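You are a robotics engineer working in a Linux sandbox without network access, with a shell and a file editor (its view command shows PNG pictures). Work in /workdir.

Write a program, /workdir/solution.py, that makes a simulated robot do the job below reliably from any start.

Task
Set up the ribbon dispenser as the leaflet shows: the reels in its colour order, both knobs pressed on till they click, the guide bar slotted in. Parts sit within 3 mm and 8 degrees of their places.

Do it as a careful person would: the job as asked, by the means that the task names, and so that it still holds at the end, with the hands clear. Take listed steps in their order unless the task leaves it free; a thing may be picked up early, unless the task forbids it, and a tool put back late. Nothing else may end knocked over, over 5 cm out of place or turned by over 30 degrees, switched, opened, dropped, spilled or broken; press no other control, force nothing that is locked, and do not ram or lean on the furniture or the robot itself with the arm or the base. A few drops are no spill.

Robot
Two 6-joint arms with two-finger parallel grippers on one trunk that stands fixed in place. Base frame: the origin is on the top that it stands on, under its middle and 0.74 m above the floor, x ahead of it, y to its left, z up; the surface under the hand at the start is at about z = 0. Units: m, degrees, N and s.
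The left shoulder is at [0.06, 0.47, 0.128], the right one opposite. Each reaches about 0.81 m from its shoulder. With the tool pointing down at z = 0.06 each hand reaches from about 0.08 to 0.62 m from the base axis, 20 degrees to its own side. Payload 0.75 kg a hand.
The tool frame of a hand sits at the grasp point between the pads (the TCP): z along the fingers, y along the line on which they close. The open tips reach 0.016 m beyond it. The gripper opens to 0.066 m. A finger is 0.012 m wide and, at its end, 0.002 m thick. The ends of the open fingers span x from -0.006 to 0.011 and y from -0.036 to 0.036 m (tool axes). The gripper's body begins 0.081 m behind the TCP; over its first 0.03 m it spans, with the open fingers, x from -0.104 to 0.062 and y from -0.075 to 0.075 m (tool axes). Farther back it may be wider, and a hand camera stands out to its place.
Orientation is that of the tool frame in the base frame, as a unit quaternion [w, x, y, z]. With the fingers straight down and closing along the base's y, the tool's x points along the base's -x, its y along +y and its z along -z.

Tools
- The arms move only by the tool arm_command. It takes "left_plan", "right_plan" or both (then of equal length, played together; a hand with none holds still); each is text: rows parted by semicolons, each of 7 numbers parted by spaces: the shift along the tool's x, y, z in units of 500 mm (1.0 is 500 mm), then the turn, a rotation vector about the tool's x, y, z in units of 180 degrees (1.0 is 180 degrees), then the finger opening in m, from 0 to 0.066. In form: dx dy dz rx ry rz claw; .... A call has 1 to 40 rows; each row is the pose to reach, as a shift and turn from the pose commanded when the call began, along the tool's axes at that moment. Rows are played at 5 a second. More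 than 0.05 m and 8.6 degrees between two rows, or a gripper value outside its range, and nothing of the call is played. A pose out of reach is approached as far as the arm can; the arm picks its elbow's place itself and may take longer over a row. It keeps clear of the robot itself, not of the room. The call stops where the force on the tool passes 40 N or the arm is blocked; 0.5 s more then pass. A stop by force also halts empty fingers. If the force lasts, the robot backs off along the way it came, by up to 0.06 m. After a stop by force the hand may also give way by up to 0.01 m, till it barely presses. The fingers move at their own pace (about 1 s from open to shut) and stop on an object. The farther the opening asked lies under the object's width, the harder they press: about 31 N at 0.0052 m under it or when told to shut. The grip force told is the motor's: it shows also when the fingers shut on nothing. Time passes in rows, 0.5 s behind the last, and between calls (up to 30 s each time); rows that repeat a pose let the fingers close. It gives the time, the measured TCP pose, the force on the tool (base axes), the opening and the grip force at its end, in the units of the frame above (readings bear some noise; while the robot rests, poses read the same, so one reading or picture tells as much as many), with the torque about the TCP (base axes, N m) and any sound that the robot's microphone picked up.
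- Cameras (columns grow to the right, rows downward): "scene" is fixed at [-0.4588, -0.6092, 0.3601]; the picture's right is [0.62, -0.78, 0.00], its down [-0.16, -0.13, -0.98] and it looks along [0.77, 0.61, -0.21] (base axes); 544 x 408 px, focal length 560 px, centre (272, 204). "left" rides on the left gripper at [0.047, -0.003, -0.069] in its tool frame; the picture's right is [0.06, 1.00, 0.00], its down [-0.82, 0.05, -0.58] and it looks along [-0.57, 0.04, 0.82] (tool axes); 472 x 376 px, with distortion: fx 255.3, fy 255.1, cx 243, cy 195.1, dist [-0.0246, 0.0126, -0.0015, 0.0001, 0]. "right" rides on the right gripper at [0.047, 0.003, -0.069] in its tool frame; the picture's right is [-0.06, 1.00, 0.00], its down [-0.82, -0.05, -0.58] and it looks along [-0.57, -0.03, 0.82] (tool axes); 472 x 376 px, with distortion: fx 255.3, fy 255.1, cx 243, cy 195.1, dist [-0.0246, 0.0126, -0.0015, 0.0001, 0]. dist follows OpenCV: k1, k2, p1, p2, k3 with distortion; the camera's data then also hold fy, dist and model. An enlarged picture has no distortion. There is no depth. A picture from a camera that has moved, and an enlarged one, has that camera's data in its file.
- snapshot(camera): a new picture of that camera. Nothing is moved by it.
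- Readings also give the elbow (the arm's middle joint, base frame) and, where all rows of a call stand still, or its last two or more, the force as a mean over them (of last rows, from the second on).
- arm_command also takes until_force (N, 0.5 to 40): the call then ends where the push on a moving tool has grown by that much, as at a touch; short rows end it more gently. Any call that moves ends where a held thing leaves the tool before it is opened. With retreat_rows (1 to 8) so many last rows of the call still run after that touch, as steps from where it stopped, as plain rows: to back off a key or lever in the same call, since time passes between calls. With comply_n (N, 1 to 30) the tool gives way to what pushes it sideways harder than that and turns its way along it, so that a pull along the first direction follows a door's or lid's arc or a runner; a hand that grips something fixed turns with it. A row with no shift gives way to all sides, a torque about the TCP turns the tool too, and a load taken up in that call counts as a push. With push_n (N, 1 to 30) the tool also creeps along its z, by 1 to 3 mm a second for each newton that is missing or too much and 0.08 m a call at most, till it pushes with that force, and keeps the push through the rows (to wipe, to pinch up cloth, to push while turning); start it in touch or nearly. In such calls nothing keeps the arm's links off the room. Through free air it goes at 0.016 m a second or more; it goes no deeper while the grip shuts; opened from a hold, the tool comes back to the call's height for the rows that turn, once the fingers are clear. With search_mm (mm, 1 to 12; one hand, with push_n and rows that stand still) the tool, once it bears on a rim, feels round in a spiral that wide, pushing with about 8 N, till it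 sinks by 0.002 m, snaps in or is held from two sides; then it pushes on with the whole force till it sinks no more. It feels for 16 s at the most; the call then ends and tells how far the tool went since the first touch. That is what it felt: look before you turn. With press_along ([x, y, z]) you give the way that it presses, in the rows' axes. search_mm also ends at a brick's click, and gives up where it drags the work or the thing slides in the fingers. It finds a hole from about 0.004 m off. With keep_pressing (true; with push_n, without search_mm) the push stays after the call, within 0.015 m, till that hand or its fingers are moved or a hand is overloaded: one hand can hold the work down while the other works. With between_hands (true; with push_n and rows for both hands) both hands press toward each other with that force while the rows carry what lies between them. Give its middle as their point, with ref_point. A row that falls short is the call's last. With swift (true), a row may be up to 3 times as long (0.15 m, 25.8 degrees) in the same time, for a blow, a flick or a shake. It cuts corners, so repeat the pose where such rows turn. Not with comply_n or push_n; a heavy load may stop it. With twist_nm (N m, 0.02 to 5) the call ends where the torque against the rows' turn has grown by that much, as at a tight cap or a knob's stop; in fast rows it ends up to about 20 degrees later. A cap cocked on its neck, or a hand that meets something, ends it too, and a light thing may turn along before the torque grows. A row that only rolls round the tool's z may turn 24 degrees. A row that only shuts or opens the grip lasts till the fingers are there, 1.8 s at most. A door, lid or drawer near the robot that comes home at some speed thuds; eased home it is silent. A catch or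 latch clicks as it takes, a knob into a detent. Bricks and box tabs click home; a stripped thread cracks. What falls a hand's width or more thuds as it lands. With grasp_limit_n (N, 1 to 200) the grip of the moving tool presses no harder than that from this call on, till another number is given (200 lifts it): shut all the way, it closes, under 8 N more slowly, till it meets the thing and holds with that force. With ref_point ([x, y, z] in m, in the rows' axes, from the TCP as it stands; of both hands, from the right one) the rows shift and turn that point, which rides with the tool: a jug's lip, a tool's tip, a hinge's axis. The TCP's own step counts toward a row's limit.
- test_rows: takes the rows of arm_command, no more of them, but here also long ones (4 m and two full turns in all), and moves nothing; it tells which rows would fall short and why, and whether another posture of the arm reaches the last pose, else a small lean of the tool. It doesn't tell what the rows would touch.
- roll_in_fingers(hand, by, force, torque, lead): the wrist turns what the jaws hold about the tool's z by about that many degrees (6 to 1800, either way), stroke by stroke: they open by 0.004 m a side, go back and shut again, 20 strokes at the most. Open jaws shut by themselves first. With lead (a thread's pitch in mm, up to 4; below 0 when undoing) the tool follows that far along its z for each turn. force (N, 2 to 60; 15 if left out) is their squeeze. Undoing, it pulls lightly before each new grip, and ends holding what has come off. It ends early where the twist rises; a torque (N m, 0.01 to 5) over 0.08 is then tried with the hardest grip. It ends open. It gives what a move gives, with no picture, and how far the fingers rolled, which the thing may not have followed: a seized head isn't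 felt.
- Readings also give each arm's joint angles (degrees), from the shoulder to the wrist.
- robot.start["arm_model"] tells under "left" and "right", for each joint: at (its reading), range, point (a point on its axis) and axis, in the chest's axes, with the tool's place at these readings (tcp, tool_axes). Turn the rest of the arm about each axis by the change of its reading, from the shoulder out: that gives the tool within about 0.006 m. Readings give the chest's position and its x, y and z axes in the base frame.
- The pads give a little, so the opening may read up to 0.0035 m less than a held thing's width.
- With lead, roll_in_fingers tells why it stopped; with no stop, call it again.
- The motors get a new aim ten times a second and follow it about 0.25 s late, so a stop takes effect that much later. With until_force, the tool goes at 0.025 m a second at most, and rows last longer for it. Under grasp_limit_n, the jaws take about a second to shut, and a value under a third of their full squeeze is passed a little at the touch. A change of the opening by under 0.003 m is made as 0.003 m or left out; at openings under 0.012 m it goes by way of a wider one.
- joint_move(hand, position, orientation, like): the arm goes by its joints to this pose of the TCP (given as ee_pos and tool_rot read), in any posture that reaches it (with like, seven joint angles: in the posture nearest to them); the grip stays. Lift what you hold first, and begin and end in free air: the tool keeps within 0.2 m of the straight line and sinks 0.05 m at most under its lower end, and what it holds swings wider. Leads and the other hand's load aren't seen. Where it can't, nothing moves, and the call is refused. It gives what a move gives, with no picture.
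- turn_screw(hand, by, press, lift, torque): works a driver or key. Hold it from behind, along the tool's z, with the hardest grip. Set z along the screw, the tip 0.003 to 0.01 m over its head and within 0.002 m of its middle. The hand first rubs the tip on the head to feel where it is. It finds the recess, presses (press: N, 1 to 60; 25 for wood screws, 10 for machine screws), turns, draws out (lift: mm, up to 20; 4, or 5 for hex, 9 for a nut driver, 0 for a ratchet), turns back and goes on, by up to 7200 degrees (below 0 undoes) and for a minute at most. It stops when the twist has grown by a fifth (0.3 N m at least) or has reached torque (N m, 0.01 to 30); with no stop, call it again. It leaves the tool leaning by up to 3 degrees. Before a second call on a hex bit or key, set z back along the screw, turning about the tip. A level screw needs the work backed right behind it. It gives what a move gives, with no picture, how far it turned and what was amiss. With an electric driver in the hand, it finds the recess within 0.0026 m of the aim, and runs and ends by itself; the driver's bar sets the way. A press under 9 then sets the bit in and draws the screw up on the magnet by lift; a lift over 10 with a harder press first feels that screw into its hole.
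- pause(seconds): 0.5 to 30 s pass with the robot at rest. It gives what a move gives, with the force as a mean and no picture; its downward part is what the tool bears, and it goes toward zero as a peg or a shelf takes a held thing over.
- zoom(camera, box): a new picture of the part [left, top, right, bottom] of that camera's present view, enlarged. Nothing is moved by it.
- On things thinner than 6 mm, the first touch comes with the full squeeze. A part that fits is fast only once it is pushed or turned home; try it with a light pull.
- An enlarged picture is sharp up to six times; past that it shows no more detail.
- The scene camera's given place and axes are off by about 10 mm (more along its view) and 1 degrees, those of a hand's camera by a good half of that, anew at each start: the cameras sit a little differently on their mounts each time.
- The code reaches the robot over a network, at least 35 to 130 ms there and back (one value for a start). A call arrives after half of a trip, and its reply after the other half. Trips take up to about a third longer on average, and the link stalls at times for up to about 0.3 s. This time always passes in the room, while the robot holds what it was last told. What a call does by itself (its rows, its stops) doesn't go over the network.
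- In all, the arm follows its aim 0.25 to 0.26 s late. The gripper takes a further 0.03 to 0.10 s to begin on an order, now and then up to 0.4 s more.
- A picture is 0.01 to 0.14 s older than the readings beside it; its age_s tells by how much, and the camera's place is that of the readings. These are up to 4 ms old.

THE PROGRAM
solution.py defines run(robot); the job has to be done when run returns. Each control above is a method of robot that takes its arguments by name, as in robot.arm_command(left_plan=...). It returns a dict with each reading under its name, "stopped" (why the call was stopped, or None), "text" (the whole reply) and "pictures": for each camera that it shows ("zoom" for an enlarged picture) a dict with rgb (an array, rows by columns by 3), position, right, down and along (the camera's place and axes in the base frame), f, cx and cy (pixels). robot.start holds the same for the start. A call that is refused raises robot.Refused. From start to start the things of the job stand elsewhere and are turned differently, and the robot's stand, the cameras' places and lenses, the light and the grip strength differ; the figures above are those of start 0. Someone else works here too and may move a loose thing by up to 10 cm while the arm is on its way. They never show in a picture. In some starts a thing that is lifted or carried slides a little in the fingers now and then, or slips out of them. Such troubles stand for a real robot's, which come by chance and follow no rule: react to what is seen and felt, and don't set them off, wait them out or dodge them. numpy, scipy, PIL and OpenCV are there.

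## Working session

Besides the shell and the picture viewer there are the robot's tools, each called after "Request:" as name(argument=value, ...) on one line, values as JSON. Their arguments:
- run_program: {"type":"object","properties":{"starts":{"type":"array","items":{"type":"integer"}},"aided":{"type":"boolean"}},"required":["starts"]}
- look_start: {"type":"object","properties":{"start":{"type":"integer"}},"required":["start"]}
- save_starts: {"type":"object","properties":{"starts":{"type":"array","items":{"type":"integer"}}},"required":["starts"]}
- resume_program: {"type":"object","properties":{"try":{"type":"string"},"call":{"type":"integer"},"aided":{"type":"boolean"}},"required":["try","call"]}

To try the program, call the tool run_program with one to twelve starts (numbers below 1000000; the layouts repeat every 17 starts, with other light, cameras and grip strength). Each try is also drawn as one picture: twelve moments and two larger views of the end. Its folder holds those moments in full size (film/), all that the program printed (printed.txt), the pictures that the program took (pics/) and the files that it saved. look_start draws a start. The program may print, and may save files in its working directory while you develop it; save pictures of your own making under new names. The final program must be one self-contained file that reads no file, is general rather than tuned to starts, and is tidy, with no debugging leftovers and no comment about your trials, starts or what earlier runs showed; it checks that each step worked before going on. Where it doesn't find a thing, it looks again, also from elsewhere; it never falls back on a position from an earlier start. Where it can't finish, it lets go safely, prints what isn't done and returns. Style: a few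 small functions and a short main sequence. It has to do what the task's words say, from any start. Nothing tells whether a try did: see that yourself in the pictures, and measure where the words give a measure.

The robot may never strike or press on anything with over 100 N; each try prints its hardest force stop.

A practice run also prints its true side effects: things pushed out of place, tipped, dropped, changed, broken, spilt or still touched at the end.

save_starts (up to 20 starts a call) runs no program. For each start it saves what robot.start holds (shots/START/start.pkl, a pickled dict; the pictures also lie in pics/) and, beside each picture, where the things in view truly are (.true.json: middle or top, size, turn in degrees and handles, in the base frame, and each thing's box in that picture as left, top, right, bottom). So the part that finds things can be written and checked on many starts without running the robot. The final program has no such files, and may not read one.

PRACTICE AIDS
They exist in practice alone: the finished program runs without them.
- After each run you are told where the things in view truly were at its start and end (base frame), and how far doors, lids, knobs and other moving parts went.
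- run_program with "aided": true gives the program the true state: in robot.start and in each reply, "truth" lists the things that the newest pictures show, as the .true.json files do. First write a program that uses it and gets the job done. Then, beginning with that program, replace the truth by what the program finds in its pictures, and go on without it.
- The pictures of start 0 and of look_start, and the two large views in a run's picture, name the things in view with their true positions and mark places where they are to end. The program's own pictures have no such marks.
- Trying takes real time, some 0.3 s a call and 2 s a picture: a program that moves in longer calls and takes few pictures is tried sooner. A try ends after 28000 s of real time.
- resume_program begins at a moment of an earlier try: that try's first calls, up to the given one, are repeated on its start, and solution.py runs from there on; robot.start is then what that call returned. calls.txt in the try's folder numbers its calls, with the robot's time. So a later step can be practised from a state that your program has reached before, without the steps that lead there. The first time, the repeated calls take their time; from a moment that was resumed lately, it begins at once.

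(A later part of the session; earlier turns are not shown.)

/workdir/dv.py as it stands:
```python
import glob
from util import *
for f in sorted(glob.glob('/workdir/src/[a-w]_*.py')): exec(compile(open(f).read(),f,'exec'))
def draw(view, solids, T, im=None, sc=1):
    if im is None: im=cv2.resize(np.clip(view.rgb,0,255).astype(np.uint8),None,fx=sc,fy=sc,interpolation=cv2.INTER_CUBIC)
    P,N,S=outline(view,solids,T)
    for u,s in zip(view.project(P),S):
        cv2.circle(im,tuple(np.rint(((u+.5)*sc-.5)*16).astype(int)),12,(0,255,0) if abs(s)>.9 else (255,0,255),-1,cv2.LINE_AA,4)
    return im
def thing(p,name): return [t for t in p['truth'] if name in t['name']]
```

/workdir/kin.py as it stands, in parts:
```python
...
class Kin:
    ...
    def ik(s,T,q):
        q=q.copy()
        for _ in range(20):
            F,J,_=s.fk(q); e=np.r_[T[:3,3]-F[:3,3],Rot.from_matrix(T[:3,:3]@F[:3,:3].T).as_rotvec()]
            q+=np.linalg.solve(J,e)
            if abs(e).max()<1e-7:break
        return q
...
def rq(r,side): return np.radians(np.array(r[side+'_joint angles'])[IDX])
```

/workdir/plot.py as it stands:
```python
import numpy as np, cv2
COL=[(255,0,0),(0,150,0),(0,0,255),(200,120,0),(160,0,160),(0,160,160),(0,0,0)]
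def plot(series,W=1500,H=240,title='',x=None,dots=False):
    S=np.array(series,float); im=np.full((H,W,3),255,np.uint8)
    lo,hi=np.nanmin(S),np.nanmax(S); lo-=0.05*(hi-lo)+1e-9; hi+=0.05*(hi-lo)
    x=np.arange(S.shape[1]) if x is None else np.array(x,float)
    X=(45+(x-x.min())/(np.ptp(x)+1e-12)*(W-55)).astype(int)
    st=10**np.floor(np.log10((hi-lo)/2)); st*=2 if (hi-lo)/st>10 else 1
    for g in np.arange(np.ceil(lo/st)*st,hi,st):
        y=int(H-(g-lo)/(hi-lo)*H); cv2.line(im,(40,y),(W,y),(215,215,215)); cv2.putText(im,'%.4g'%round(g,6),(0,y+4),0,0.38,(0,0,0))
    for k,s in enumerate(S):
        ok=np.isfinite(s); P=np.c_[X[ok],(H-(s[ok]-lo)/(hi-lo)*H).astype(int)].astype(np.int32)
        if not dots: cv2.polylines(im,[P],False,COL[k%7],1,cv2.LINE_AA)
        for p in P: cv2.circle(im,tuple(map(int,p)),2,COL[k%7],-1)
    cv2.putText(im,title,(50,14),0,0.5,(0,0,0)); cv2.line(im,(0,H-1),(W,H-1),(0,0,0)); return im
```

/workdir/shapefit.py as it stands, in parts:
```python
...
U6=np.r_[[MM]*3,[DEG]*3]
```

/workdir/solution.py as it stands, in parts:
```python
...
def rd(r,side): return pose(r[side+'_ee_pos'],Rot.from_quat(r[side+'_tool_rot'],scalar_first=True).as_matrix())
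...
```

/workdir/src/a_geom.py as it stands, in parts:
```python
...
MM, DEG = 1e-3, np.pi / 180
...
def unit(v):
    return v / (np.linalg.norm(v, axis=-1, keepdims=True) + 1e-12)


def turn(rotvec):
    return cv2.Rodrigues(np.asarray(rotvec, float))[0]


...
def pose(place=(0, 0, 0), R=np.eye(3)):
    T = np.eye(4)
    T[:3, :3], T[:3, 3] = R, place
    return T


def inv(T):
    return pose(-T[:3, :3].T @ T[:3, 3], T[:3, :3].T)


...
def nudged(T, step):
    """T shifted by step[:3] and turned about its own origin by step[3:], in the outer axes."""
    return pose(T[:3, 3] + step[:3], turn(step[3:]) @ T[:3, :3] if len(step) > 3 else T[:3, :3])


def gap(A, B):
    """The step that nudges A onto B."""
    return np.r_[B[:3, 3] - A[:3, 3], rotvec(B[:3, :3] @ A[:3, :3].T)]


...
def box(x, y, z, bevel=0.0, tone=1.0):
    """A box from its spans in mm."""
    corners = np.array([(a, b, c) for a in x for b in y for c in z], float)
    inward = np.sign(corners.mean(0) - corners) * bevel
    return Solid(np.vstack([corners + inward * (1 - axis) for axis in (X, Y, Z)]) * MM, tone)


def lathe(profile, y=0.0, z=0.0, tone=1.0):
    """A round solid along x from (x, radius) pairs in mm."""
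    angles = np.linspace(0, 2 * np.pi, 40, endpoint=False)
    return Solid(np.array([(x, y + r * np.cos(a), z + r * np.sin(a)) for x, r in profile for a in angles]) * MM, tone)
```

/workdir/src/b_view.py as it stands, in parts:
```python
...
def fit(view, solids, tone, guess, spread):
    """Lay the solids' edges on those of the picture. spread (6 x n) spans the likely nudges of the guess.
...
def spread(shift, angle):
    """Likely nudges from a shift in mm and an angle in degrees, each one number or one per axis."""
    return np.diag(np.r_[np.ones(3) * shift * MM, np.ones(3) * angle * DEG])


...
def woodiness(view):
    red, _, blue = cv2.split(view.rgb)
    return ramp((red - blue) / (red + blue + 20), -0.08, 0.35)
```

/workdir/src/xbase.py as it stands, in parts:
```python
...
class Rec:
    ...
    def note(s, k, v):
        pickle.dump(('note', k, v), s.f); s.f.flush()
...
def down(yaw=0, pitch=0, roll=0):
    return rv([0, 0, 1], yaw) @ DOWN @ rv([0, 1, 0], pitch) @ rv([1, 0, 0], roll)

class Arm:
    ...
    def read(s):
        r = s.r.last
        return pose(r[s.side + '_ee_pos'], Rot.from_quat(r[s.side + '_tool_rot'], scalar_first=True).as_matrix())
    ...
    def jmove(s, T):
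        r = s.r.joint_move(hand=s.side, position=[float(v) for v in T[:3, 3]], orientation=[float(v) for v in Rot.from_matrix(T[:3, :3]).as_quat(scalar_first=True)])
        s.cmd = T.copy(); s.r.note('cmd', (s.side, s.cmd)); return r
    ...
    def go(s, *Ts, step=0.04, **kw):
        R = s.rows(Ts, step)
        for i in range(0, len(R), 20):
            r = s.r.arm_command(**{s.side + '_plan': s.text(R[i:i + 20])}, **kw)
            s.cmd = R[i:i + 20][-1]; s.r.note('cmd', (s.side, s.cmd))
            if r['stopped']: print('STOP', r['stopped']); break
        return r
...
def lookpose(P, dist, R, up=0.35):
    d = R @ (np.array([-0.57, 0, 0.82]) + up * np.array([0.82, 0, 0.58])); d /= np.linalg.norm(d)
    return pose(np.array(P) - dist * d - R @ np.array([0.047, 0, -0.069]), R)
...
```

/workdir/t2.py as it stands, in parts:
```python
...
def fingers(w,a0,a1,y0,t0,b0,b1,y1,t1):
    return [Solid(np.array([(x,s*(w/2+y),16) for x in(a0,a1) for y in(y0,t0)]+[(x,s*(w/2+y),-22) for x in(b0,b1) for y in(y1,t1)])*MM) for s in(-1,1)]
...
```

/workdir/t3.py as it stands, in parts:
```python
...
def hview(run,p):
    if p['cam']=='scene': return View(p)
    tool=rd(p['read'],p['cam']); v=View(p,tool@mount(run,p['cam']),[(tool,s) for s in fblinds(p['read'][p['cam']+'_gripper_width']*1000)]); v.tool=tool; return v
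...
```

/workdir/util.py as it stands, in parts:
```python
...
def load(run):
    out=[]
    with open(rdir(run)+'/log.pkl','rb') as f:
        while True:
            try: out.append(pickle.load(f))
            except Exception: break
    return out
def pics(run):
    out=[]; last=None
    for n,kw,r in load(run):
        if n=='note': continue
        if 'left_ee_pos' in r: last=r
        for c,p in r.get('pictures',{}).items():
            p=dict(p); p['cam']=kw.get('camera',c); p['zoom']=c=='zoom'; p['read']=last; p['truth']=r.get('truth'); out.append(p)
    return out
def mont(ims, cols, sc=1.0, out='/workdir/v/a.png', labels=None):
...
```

View /workdir/v/a.png

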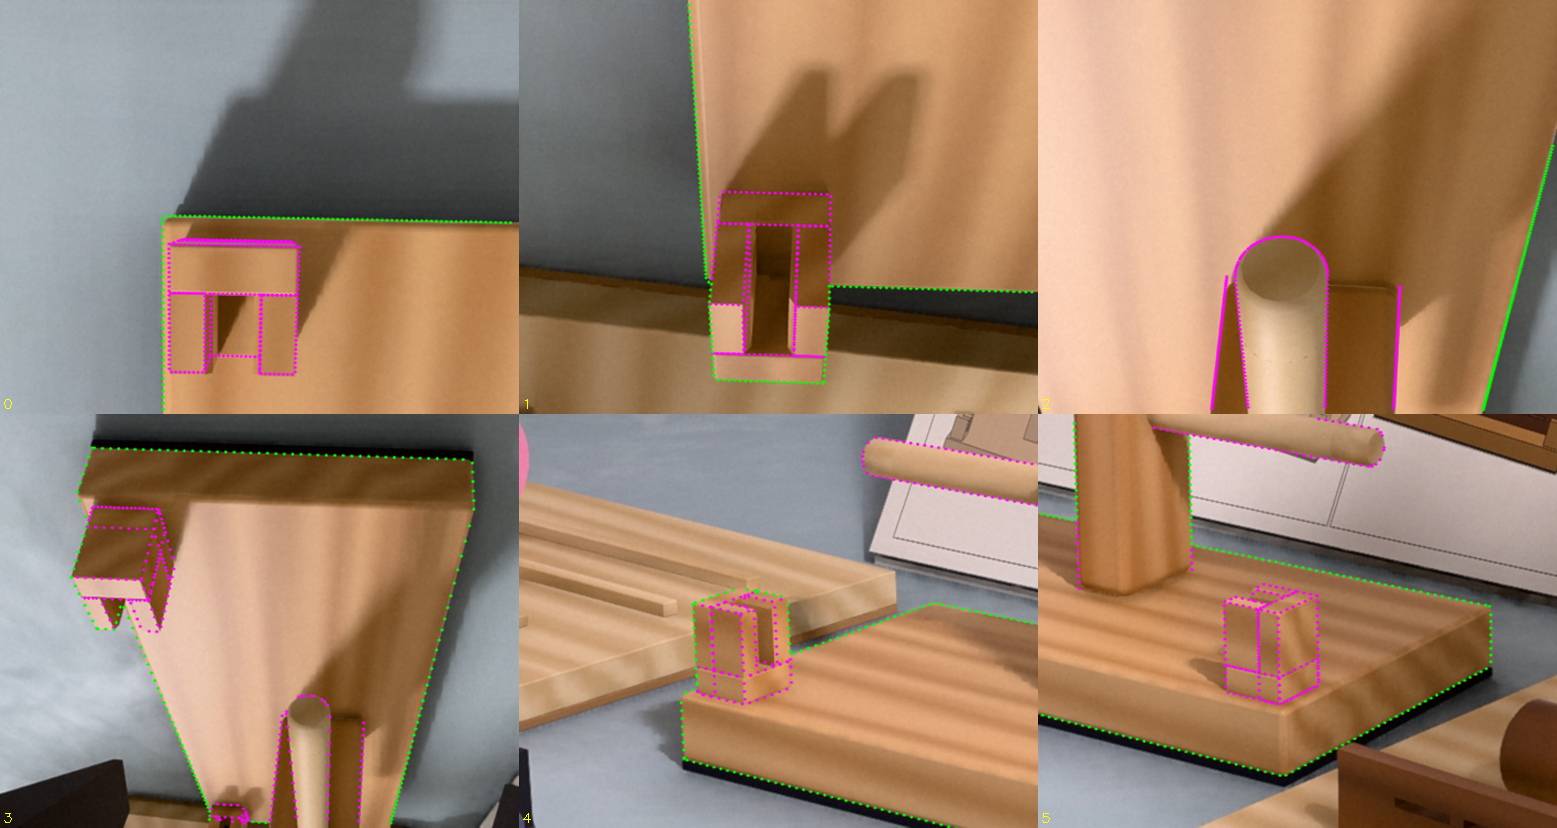

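```bash
cd /workdir
cat > src/c_shapes.py <<'E'


# ---------------------------------------------------------------- the shapes of the parts and the hand

ROD_Y, ROD_Z, ROD_END, POST = 15.0, 84.5, 96.3, 10.5
SLOT_Y, SLOT_FLOOR, SLOT_TOP = -44.1, 32.2, 52.2
STAND = [box((-112, 112), (-58, 58), (3.2, 24), 0.7),
         box((-POST, POST), (ROD_Y - 18.7, ROD_Y + 18.7), (21, 102), 1.7),
         lathe([(-ROD_END, 5), (1 - ROD_END, 6), (ROD_END - 1, 6), (ROD_END, 5)], ROD_Y, ROD_Z, tone=0.5)]
STAND += [box((e * 100.7, e * 108), (SLOT_Y - 10, SLOT_Y + 10), (24, SLOT_TOP)) for e in (-1, 1)]
STAND += [box((e * 88.3, e * 107.9), (SLOT_Y + s * 4.4, SLOT_Y + s * 10), (24, SLOT_TOP))
          for e in (-1, 1) for s in (-1, 1)]
E
cat > t5.py <<'E'
from t3 import *
from kin import Kin,rq
from plot import plot
L=load(5); K=Kin(L[0][2],'left'); C=[];M=[];Tr=[];G=[];PM=[];PT=[]
T0=pose([0.293,0.0515,0],turn(Z*-88*DEG)); T=nudged(T0,np.array([-2,-12,0,-2,-1,1.4])*U6); Q=[]
for name,kw,r in L:
    if name in('arm_command','joint_move','pause'): last=r
    if name=='note' and kw=='cmd': cmd=r[1]
    if name=='snapshot':
        p=dict(r['pictures']['left'],cam='left',read=last); v=hview(5,p); T,qu=fit(v,STAND,woodiness(v),T,spread(3,1)); Q.append(qu)
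        q=rq(last,'left'); true=T0@inv(T)@v.tool
        for A,B in((C,cmd),(M,v.tool),(Tr,true)): A.append(np.degrees(K.ik(B,q)))
        G.append(gap(v.tool,true)/U6)
C,M,Tr,G=map(np.array,(C,M,Tr,G)); print(min(Q),(Tr-M).mean(0)); Tr-=(Tr-M).mean(0)
mont([plot([C[:,j]-C[-1,j],M[:,j]-C[-1,j],Tr[:,j]-C[-1,j]],H=150,title='j%d'%j) for j in range(6)]+[plot((G-G.mean(0))[:,:3].T,H=200,title='true-read mm')],1)
E
python3 t5.py
```

```text
0.6403035802004847 [-0.9281  0.5616 -0.9019 -0.7075  2.3517 -2.5318]
```

View /workdir/v/a.png

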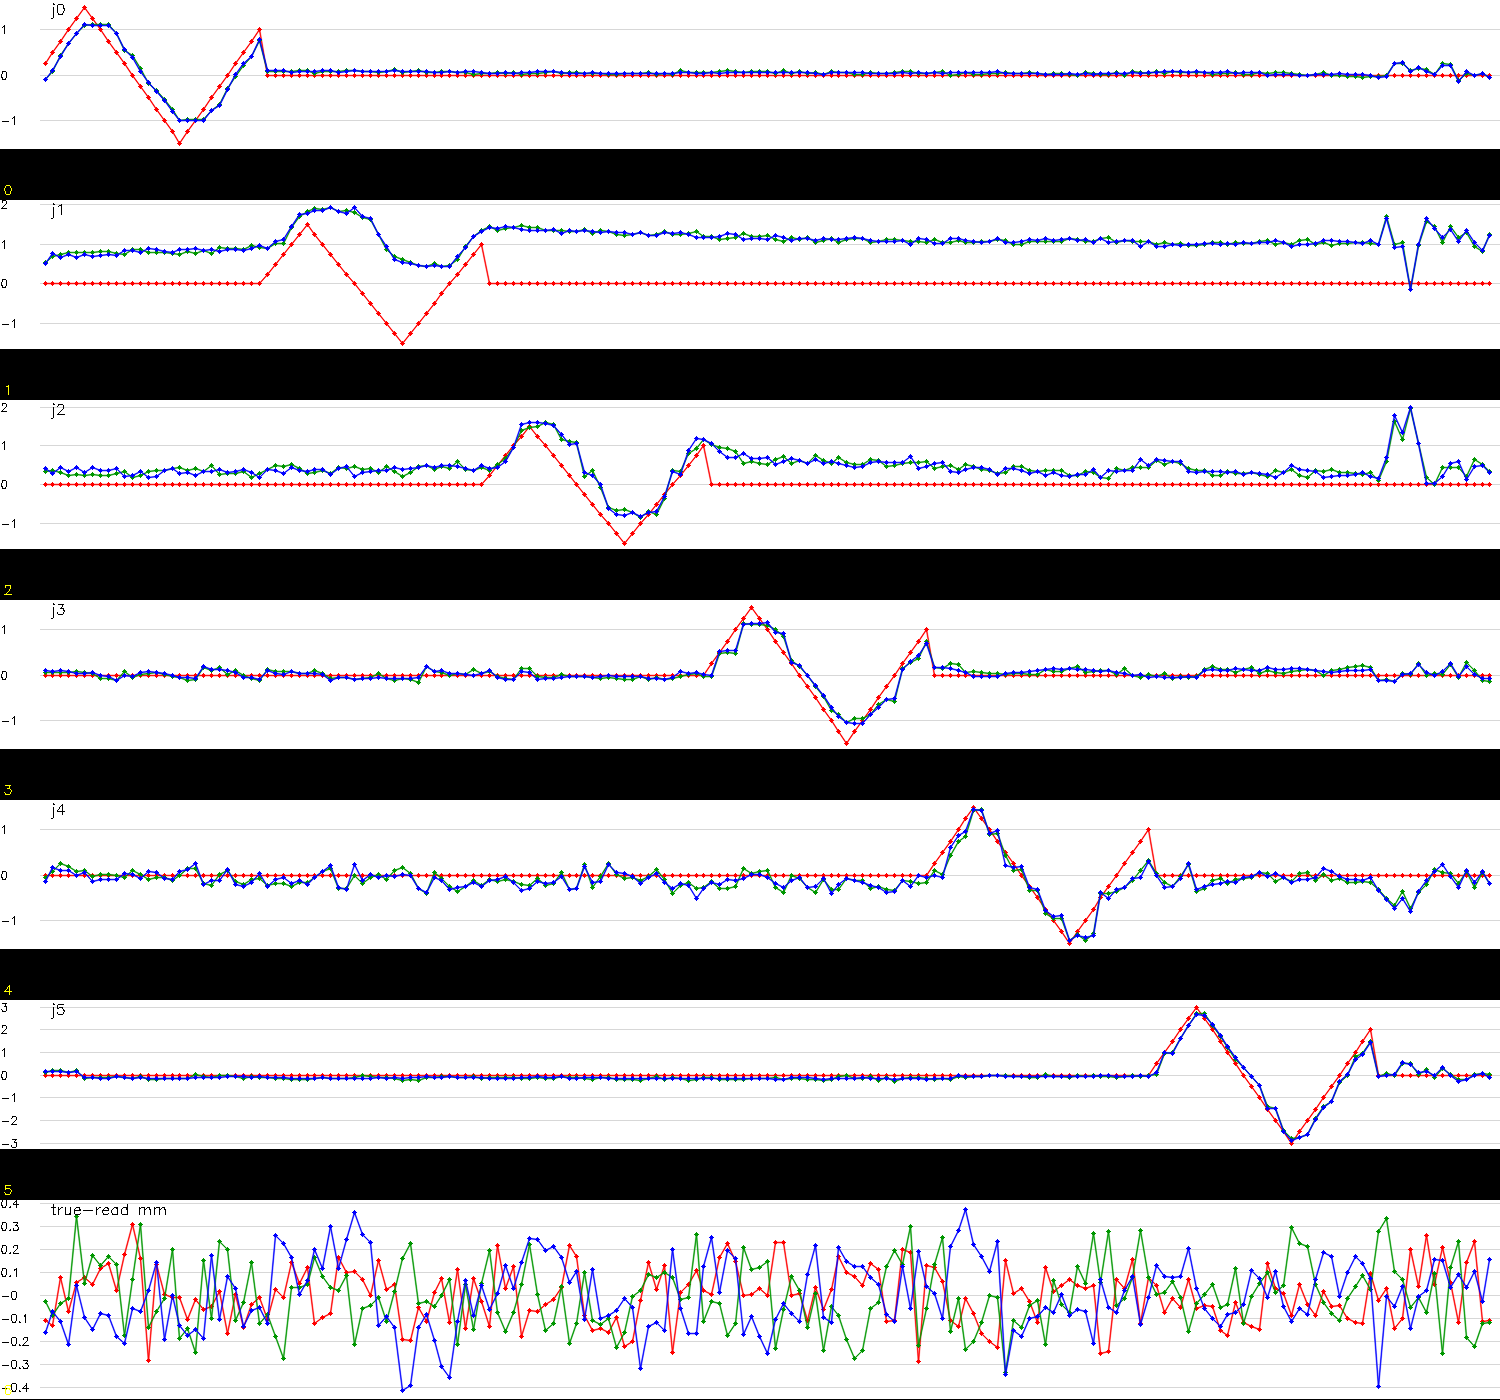

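```bash
cd /workdir
cat > src/d_kin.py <<'E'


# ---------------------------------------------------------------- the arms' geometry

UPPER_ARM, FOREARM, HAND = np.array([0.05955, 0, 0.3]), 0.3, 0.1997
JOINT_AXES = (Z, Y, Y, X, Y, X)
LINKS = (0 * X, UPPER_ARM, FOREARM * X, 0 * X, 0 * X, HAND * X)
FLANGE = np.c_[-Z, Y, X]
LOWEST, HIGHEST = np.radians([[-165, -95, -58, -120, 18, -166], [165, 64, 80, 120, 121, 166]])


def chain(shoulder, q):
    """Tool pose, joint places and joint axes at the joint angles q."""
    R, place, places, axes = np.eye(3), shoulder, [], []
    for angle, axis, link in zip(q, JOINT_AXES, LINKS):
        places.append(place)
        axes.append(R @ axis)
        R = R @ turn(axis * angle)
        place = place + R @ link
    return pose(place, R @ FLANGE), np.array(places), np.array(axes)


def joints_for(shoulder, T):
    """Joint angles, elbow up, that put the tool at T or stretch toward it."""
    x, y, z = T[:3, 3] - HAND * T[:3, 2] - shoulder
    upper, span = np.linalg.norm(UPPER_ARM), np.sqrt(x * x + y * y + z * z)
    bend = np.arccos(np.clip((span ** 2 - upper ** 2 - FOREARM ** 2) / (2 * upper * FOREARM), -1, 1))
    rise = np.arcsin(z / span) + np.arctan2(FOREARM * np.sin(bend), upper + FOREARM * np.cos(bend))
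    waist, lean = np.arctan2(y, x), np.arctan2(UPPER_ARM[2], UPPER_ARM[0]) - rise
    W = (turn(Z * waist) @ turn(Y * (bend - rise))).T @ T[:3, :3] @ FLANGE.T
    return np.array([waist, lean, bend - rise - lean, np.arctan2(W[1, 0], -W[2, 0]),
                     np.arccos(np.clip(W[0, 0], -1, 1)), np.arctan2(W[0, 1], W[0, 2])])


def jacobian(q):
    T, places, axes = chain(np.zeros(3), q)
    return np.vstack([np.cross(axes, T[:3, 3] - places).T, axes.T])


def own_load(q):
    """Torque of the arm's weight on each joint, in N m."""
    T, places, axes = chain(np.zeros(3), q)
    lumps = ((1, 7.8, 0.69 * places[2]), (2, 7.2, 0.42 * places[2] + 0.58 * places[3]),
             (5, 8.0, places[3] + 0.085 * T[:3, 2]))
    return sum((np.arange(6) <= last) * (np.cross(at - places, -weight * Z) * axes).sum(1) for last, weight, at in lumps)
E
cat > src/e4.py <<'E'
def run(robot):
    robot = Rec(robot)
    tr = {t['name']: t for t in robot.start['truth']}
    st = np.array(tr['dispenser stand']['centre'])
    rng = np.random.default_rng(int(st[0] * 1000))
    arms = [Arm(robot, 'left'), Arm(robot, 'right')]
    def goq(A, T):
        q0, q1 = joints_for(A.sh, A.cmd), joints_for(A.sh, T)
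        n = int(np.abs(q1 - q0).max() / DEG / 25) + 1
        A.go(*[chain(A.sh, q0 + (q1 - q0) * (i + 1) / n)[0] for i in range(n)], step=0.048)
    for A, s in zip(arms, (1, -1)):
        A.sh = np.array([0.06, 0.47 * s, 0.128]); A.s = s
        A.home = pose([0.25, 0.5 * s, 0.32], down(-90 * s, 0))
        T = A.read(); T[2, 3] += 0.02; T[:3, 3] += 0.04 * unit(A.sh - T[:3, 3]) * [1, 1, 0]; A.jmove(T); goq(A, A.home)
    robot.snapshot(camera='scene')
    for A in arms:
        s = A.s
        for x, y, yaw, pitch in ((0.38, 0.52, -90, 12), (0.38, 0.35, -90, 12), (0.36, 0.19, -90, 8), (0.30, 0.10, -90, -5), (0.28, 0.06, -25, -20), (0.30, 0.25, 0, 10), (0.48, 0.32, 0, -15)):
            T = pose([x, y * s, 0.31], down(yaw * s, pitch)); q = joints_for(A.sh, T)
            if (q < LOWEST).any() or (q > HIGHEST).any(): print('bad', x, y, q / DEG); continue
            goq(A, T); robot.note('tag', 'survey'); robot.snapshot(camera=A.side)
        goq(A, pose([0.28, 0.25 * s, 0.31], down(-45 * s, 0)))
        targets = [(st, 0.27, 'stand')] * 7
        for t in robot.last['truth']:
            if t['centre'][1] * s > 0.03 * s and t['name'] in ('ribbon reel', 'end knob', 'guide bar'): targets.append((np.array(t['centre']), 0.22, t['name']))
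        for P, d, name in targets:
            for _ in range(300):
                tilt = rng.normal(size=3) * [18, 18, 0] * DEG
                T = lookpose(P, d, turn(tilt) @ down(rng.uniform(-180, 180), 12), up=0.3); q = joints_for(A.sh, T)
                if (q > LOWEST).all() and (q < HIGHEST).all() and T[2, 3] > (0.18 if name == 'stand' else 0.135) and (T[0, 3] < 0.40 or abs(T[1, 3] - 0.05) > 0.38): break
            else: continue
            if name != 'stand':
                U = A.cmd.copy(); U[2, 3] = max(U[2, 3], 0.2); A.go(U)
            goq(A, T); robot.note('tag', (name, P)); robot.snapshot(camera=A.side)
        U = A.cmd.copy(); U[2, 3] = max(U[2, 3], 0.2); A.go(U)
        goq(A, A.home)
E
cat src/xbase.py src/a_geom.py src/d_kin.py src/e4.py > solution.py
python3 -c "
from dv import *; from kin import rd
exec(open('src/xbase.py').read().split('class Arm')[0].split('def pose')[0]); 
for s in (0,3):
  d=pickle.load(open(f'shots/{s}/start.pkl','rb'))
  for side,sg in(('left',1),('right',-1)):
    sh=np.array([.06,.47*sg,.128]); q=joints_for(sh,rd(d,side)); print(q/DEG,d[side+'_joint angles'],abs(chain(sh,q)[0]-rd(d,side)).max(),own_load(q))
"
```

```text
[-53.2891  26.2003 -42.7917  -0.0238 107.8977 -52.9524] [53.3, 26.3, 0.0, 47.2, 0.0, 107.9, 53.0] 4.440892098500626e-16 [ 0.      7.3111  3.4852  0.0003 -0.0155  0.    ]
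[ 38.6962   0.3537  -9.7983  -0.0563 100.6614  38.4572] [38.7, 0.3, 0.0, 80.2, -0.1, 100.7, 38.4] 2.3332030751888055e-16 [ 0.      4.8526  3.5888  0.0006 -0.0144 -0.    ]
[-63.1439  33.9044 -48.829   -0.0398 106.3598 -62.6963] [63.2, 33.9, 0.0, 41.1, 0.1, 106.4, 62.6] 2.220446049250313e-16 [ 0.      7.9741  3.5125  0.0004 -0.017   0.    ]
[16.5459  8.4241 -9.8026 -0.0044 92.5748 16.4311] [16.5, 8.5, 0.0, 80.2, 0.1, 92.7, 16.3] 4.440892098500626e-16 [ 0.      5.7546  3.6375  0.0001 -0.0142 -0.    ]
```

Request:
run_program(starts=[1,2,3,4], aided=true)

```text
start 1: the program ran to its end; ended at 161 s after 104 calls; force stops 0; side effects: none; picture: runs/007_start1/film.png
truly, at the start (base frame, m): dispenser stand middle [0.296, 0.065, 0.051], turned 174.0 degrees; ribbon reel middle [0.39, 0.402, 0.042], turned -51.0 degrees; ribbon reel middle [0.243, -0.304, 0.042], turned -34.0 degrees; ribbon reel middle [0.25, 0.406, 0.042], turned -180.0 degrees; ribbon reel middle [0.253, -0.137, 0.042], turned 65.0 degrees; ribbon reel middle [0.428, 0.295, 0.011], turned -115.0 degrees; ribbon reel middle [0.411, -0.146, 0.021], turned -170.0 degrees; guide bar middle [0.195, -0.27, 0.028], turned -90.0 degrees; end knob middle [0.24, 0.256, 0.029], turned -11.0 degrees; end knob middle [0.25, -0.201, 0.029], turned 180.0 degrees; reel and bar board middle [0.275, -0.27, 0.013], turned -90.0 degrees; ribbon dispenser leaflet middle [0.529, -0.006, 0.133], turned -90.0 degrees; reel board middle [0.277, 0.32, 0.01], turned -101.0 degrees
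truly, at the end (base frame, m): dispenser stand middle [0.296, 0.065, 0.051], turned 174.0 degrees; ribbon reel middle [0.39, 0.402, 0.042], turned -51.0 degrees; ribbon reel middle [0.243, -0.304, 0.042], turned -34.0 degrees; ribbon reel middle [0.25, 0.406, 0.042], turned -180.0 degrees; ribbon reel middle [0.253, -0.137, 0.042], turned 65.0 degrees; ribbon reel middle [0.428, 0.295, 0.011], turned -115.0 degrees; ribbon reel middle [0.411, -0.146, 0.021], turned -170.0 degrees; guide bar middle [0.195, -0.27, 0.028], turned -90.0 degrees; end knob middle [0.24, 0.256, 0.029], turned -11.0 degrees; end knob middle [0.25, -0.201, 0.029], turned 180.0 degrees; reel board middle [0.277, 0.32, 0.01], turned -101.0 degrees; reel and bar board middle [0.275, -0.27, 0.013], turned -90.0 degrees
STOP stopped in row 20 (left hand): the arm was blocked (upper arm on something outside); the commanded pose is now the measured one

start 2: the program ran to its end; ended at 172 s after 111 calls; force stops 0; side effects: none; picture: runs/007_start2/film.png
truly, at the start (base frame, m): dispenser stand middle [0.286, 0.023, 0.051], turned -46.0 degrees; ribbon reel middle [0.293, 0.413, 0.042], turned -75.0 degrees; ribbon reel middle [0.311, -0.328, 0.042], turned -62.0 degrees; ribbon reel middle [0.452, 0.209, 0.011], turned 149.0 degrees; ribbon reel middle [0.315, -0.569, 0.027], turned 172.0 degrees; ribbon reel middle [0.416, 0.379, 0.042], turned 180.0 degrees; ribbon reel middle [0.424, -0.288, 0.042], turned 34.0 degrees; guide bar middle [0.249, -0.257, 0.028], turned -92.0 degrees; end knob middle [0.286, 0.238, 0.029], turned -1.0 degrees; end knob middle [0.307, -0.19, 0.029], turned 177.0 degrees; reel and bar board middle [0.329, -0.261, 0.013],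 turned -92.0 degrees; reel board middle [0.312, 0.307, 0.01], turned -91.0 degrees; ribbon dispenser leaflet middle [0.575, 0.042, 0.133], turned -91.0 degrees
truly, at the end (base frame, m): dispenser stand middle [0.286, 0.023, 0.051], turned -46.0 degrees; ribbon reel middle [0.293, 0.413, 0.042], turned -75.0 degrees; ribbon reel middle [0.311, -0.328, 0.042], turned -62.0 degrees; ribbon reel middle [0.452, 0.209, 0.011], turned 149.0 degrees; ribbon reel middle [0.315, -0.569, 0.027], turned 172.0 degrees; ribbon reel middle [0.416, 0.379, 0.042], turned 180.0 degrees; ribbon reel middle [0.424, -0.288, 0.042], turned 34.0 degrees; guide bar middle [0.249, -0.257, 0.028], turned -92.0 degrees; end knob middle [0.286, 0.238, 0.029], turned -1.0 degrees; end knob middle [0.307, -0.19, 0.029], turned 177.0 degrees; reel board middle [0.312, 0.307, 0.01], turned -91.0 degrees; reel and bar board middle [0.329, -0.261, 0.013], turned -92.0 degrees

start 3: the program ran to its end; ended at 142 s after 95 calls; force stops 0; side effects: none; picture: runs/007_start3/film.png
truly, at the start (base frame, m): dispenser stand middle [0.291, 0.003, 0.051], turned 170.0 degrees; ribbon reel middle [0.414, 0.42, 0.011], turned 36.0 degrees; ribbon reel middle [0.477, -0.413, 0.042], turned 32.0 degrees; ribbon reel middle [0.349, 0.343, 0.042], turned -12.0 degrees; ribbon reel middle [0.373, -0.345, 0.042], turned -179.0 degrees; ribbon reel middle [0.459, 0.243, 0.042], turned 39.0 degrees; ribbon reel middle [0.498, -0.208, 0.024], turned 45.0 degrees; guide bar middle [0.29, -0.306, 0.028], turned -86.0 degrees; end knob middle [0.338, 0.182, 0.029], turned -2.0 degrees; end knob middle [0.34, -0.232, 0.029], turned -176.0 degrees; reel and bar board middle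 [0.37, -0.3, 0.013], turned -86.0 degrees; reel board middle [0.365, 0.251, 0.01], turned -92.0 degrees; ribbon dispenser leaflet middle [0.613, 0.011, 0.133], turned -92.0 degrees
truly, at the end (base frame, m): dispenser stand middle [0.291, 0.003, 0.051], turned 170.0 degrees; ribbon reel middle [0.414, 0.42, 0.011], turned 36.0 degrees; ribbon reel middle [0.477, -0.413, 0.042], turned 32.0 degrees; ribbon reel middle [0.349, 0.343, 0.042], turned -12.0 degrees; ribbon reel middle [0.373, -0.345, 0.042], turned -179.0 degrees; ribbon reel middle [0.459, 0.243, 0.042], turned 39.0 degrees; ribbon reel middle [0.498, -0.208, 0.024], turned 45.0 degrees; guide bar middle [0.29, -0.306, 0.028], turned -86.0 degrees; end knob middle [0.338, 0.182, 0.029], turned -2.0 degrees; end knob middle [0.34, -0.232, 0.029], turned -176.0 degrees; reel and bar board middle [0.37, -0.3, 0.013], turned -86.0 degrees; reel board middle [0.365, 0.251, 0.01], turned -92.0 degrees

start 4: the program ran to its end; ended at 166 s after 104 calls; force stops 0; side effects: none; picture: runs/007_start4/film.png
truly, at the start (base frame, m): dispenser stand middle [0.288, 0.023, 0.051], turned 111.0 degrees; ribbon reel middle [0.282, 0.433, 0.042], turned 133.0 degrees; ribbon reel middle [0.383, -0.326, 0.042], turned 96.0 degrees; ribbon reel middle [0.451, 0.228, 0.011], turned -44.0 degrees; ribbon reel middle [0.462, -0.243, 0.011], turned -48.0 degrees; ribbon reel middle [0.468, 0.375, 0.011], turned 141.0 degrees; ribbon reel middle [0.445, -0.192, 0.011], turned 85.0 degrees; guide bar middle [0.223, -0.283, 0.028], turned -94.0 degrees; end knob middle [0.284, 0.261, 0.029], turned -5.0 degrees; end knob middle [0.283, -0.218, 0.029], turned 176.0 degrees; reel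 and bar board middle [0.302, -0.289, 0.013], turned -94.0 degrees; ribbon dispenser leaflet middle [0.571, 0.031, 0.133], turned -91.0 degrees; reel board middle [0.314, 0.328, 0.01], turned -95.0 degrees
truly, at the end (base frame, m): dispenser stand middle [0.288, 0.023, 0.051], turned 111.0 degrees; ribbon reel middle [0.282, 0.433, 0.042], turned 133.0 degrees; ribbon reel middle [0.383, -0.326, 0.042], turned 96.0 degrees; ribbon reel middle [0.451, 0.228, 0.011], turned -44.0 degrees; ribbon reel middle [0.462, -0.243, 0.011], turned -48.0 degrees; ribbon reel middle [0.468, 0.375, 0.011], turned 141.0 degrees; ribbon reel middle [0.445, -0.192, 0.011], turned 85.0 degrees; guide bar middle [0.223, -0.283, 0.028], turned -94.0 degrees; end knob middle [0.284, 0.261, 0.029], turned -5.0 degrees; end knob middle [0.283, -0.218, 0.029], turned 176.0 degrees; reel board middle [0.314, 0.328, 0.01], turned -95.0 degrees; reel and bar board middle [0.302, -0.289, 0.013], turned -94.0 degrees
```

```bash
cd /workdir; ls runs; python3 -c "
from util import *
P=pics(7); print(len(P)); I=list(range(4,11))+[11,18,19]
mont([P[i]['rgb'][:376,:472] for i in I],5,0.8,labels=I)"
```

```text
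002_start1
003_start5
004_start0
005_start0
006_start0
007_start1
007_start2
007_start3
007_start4
41
```

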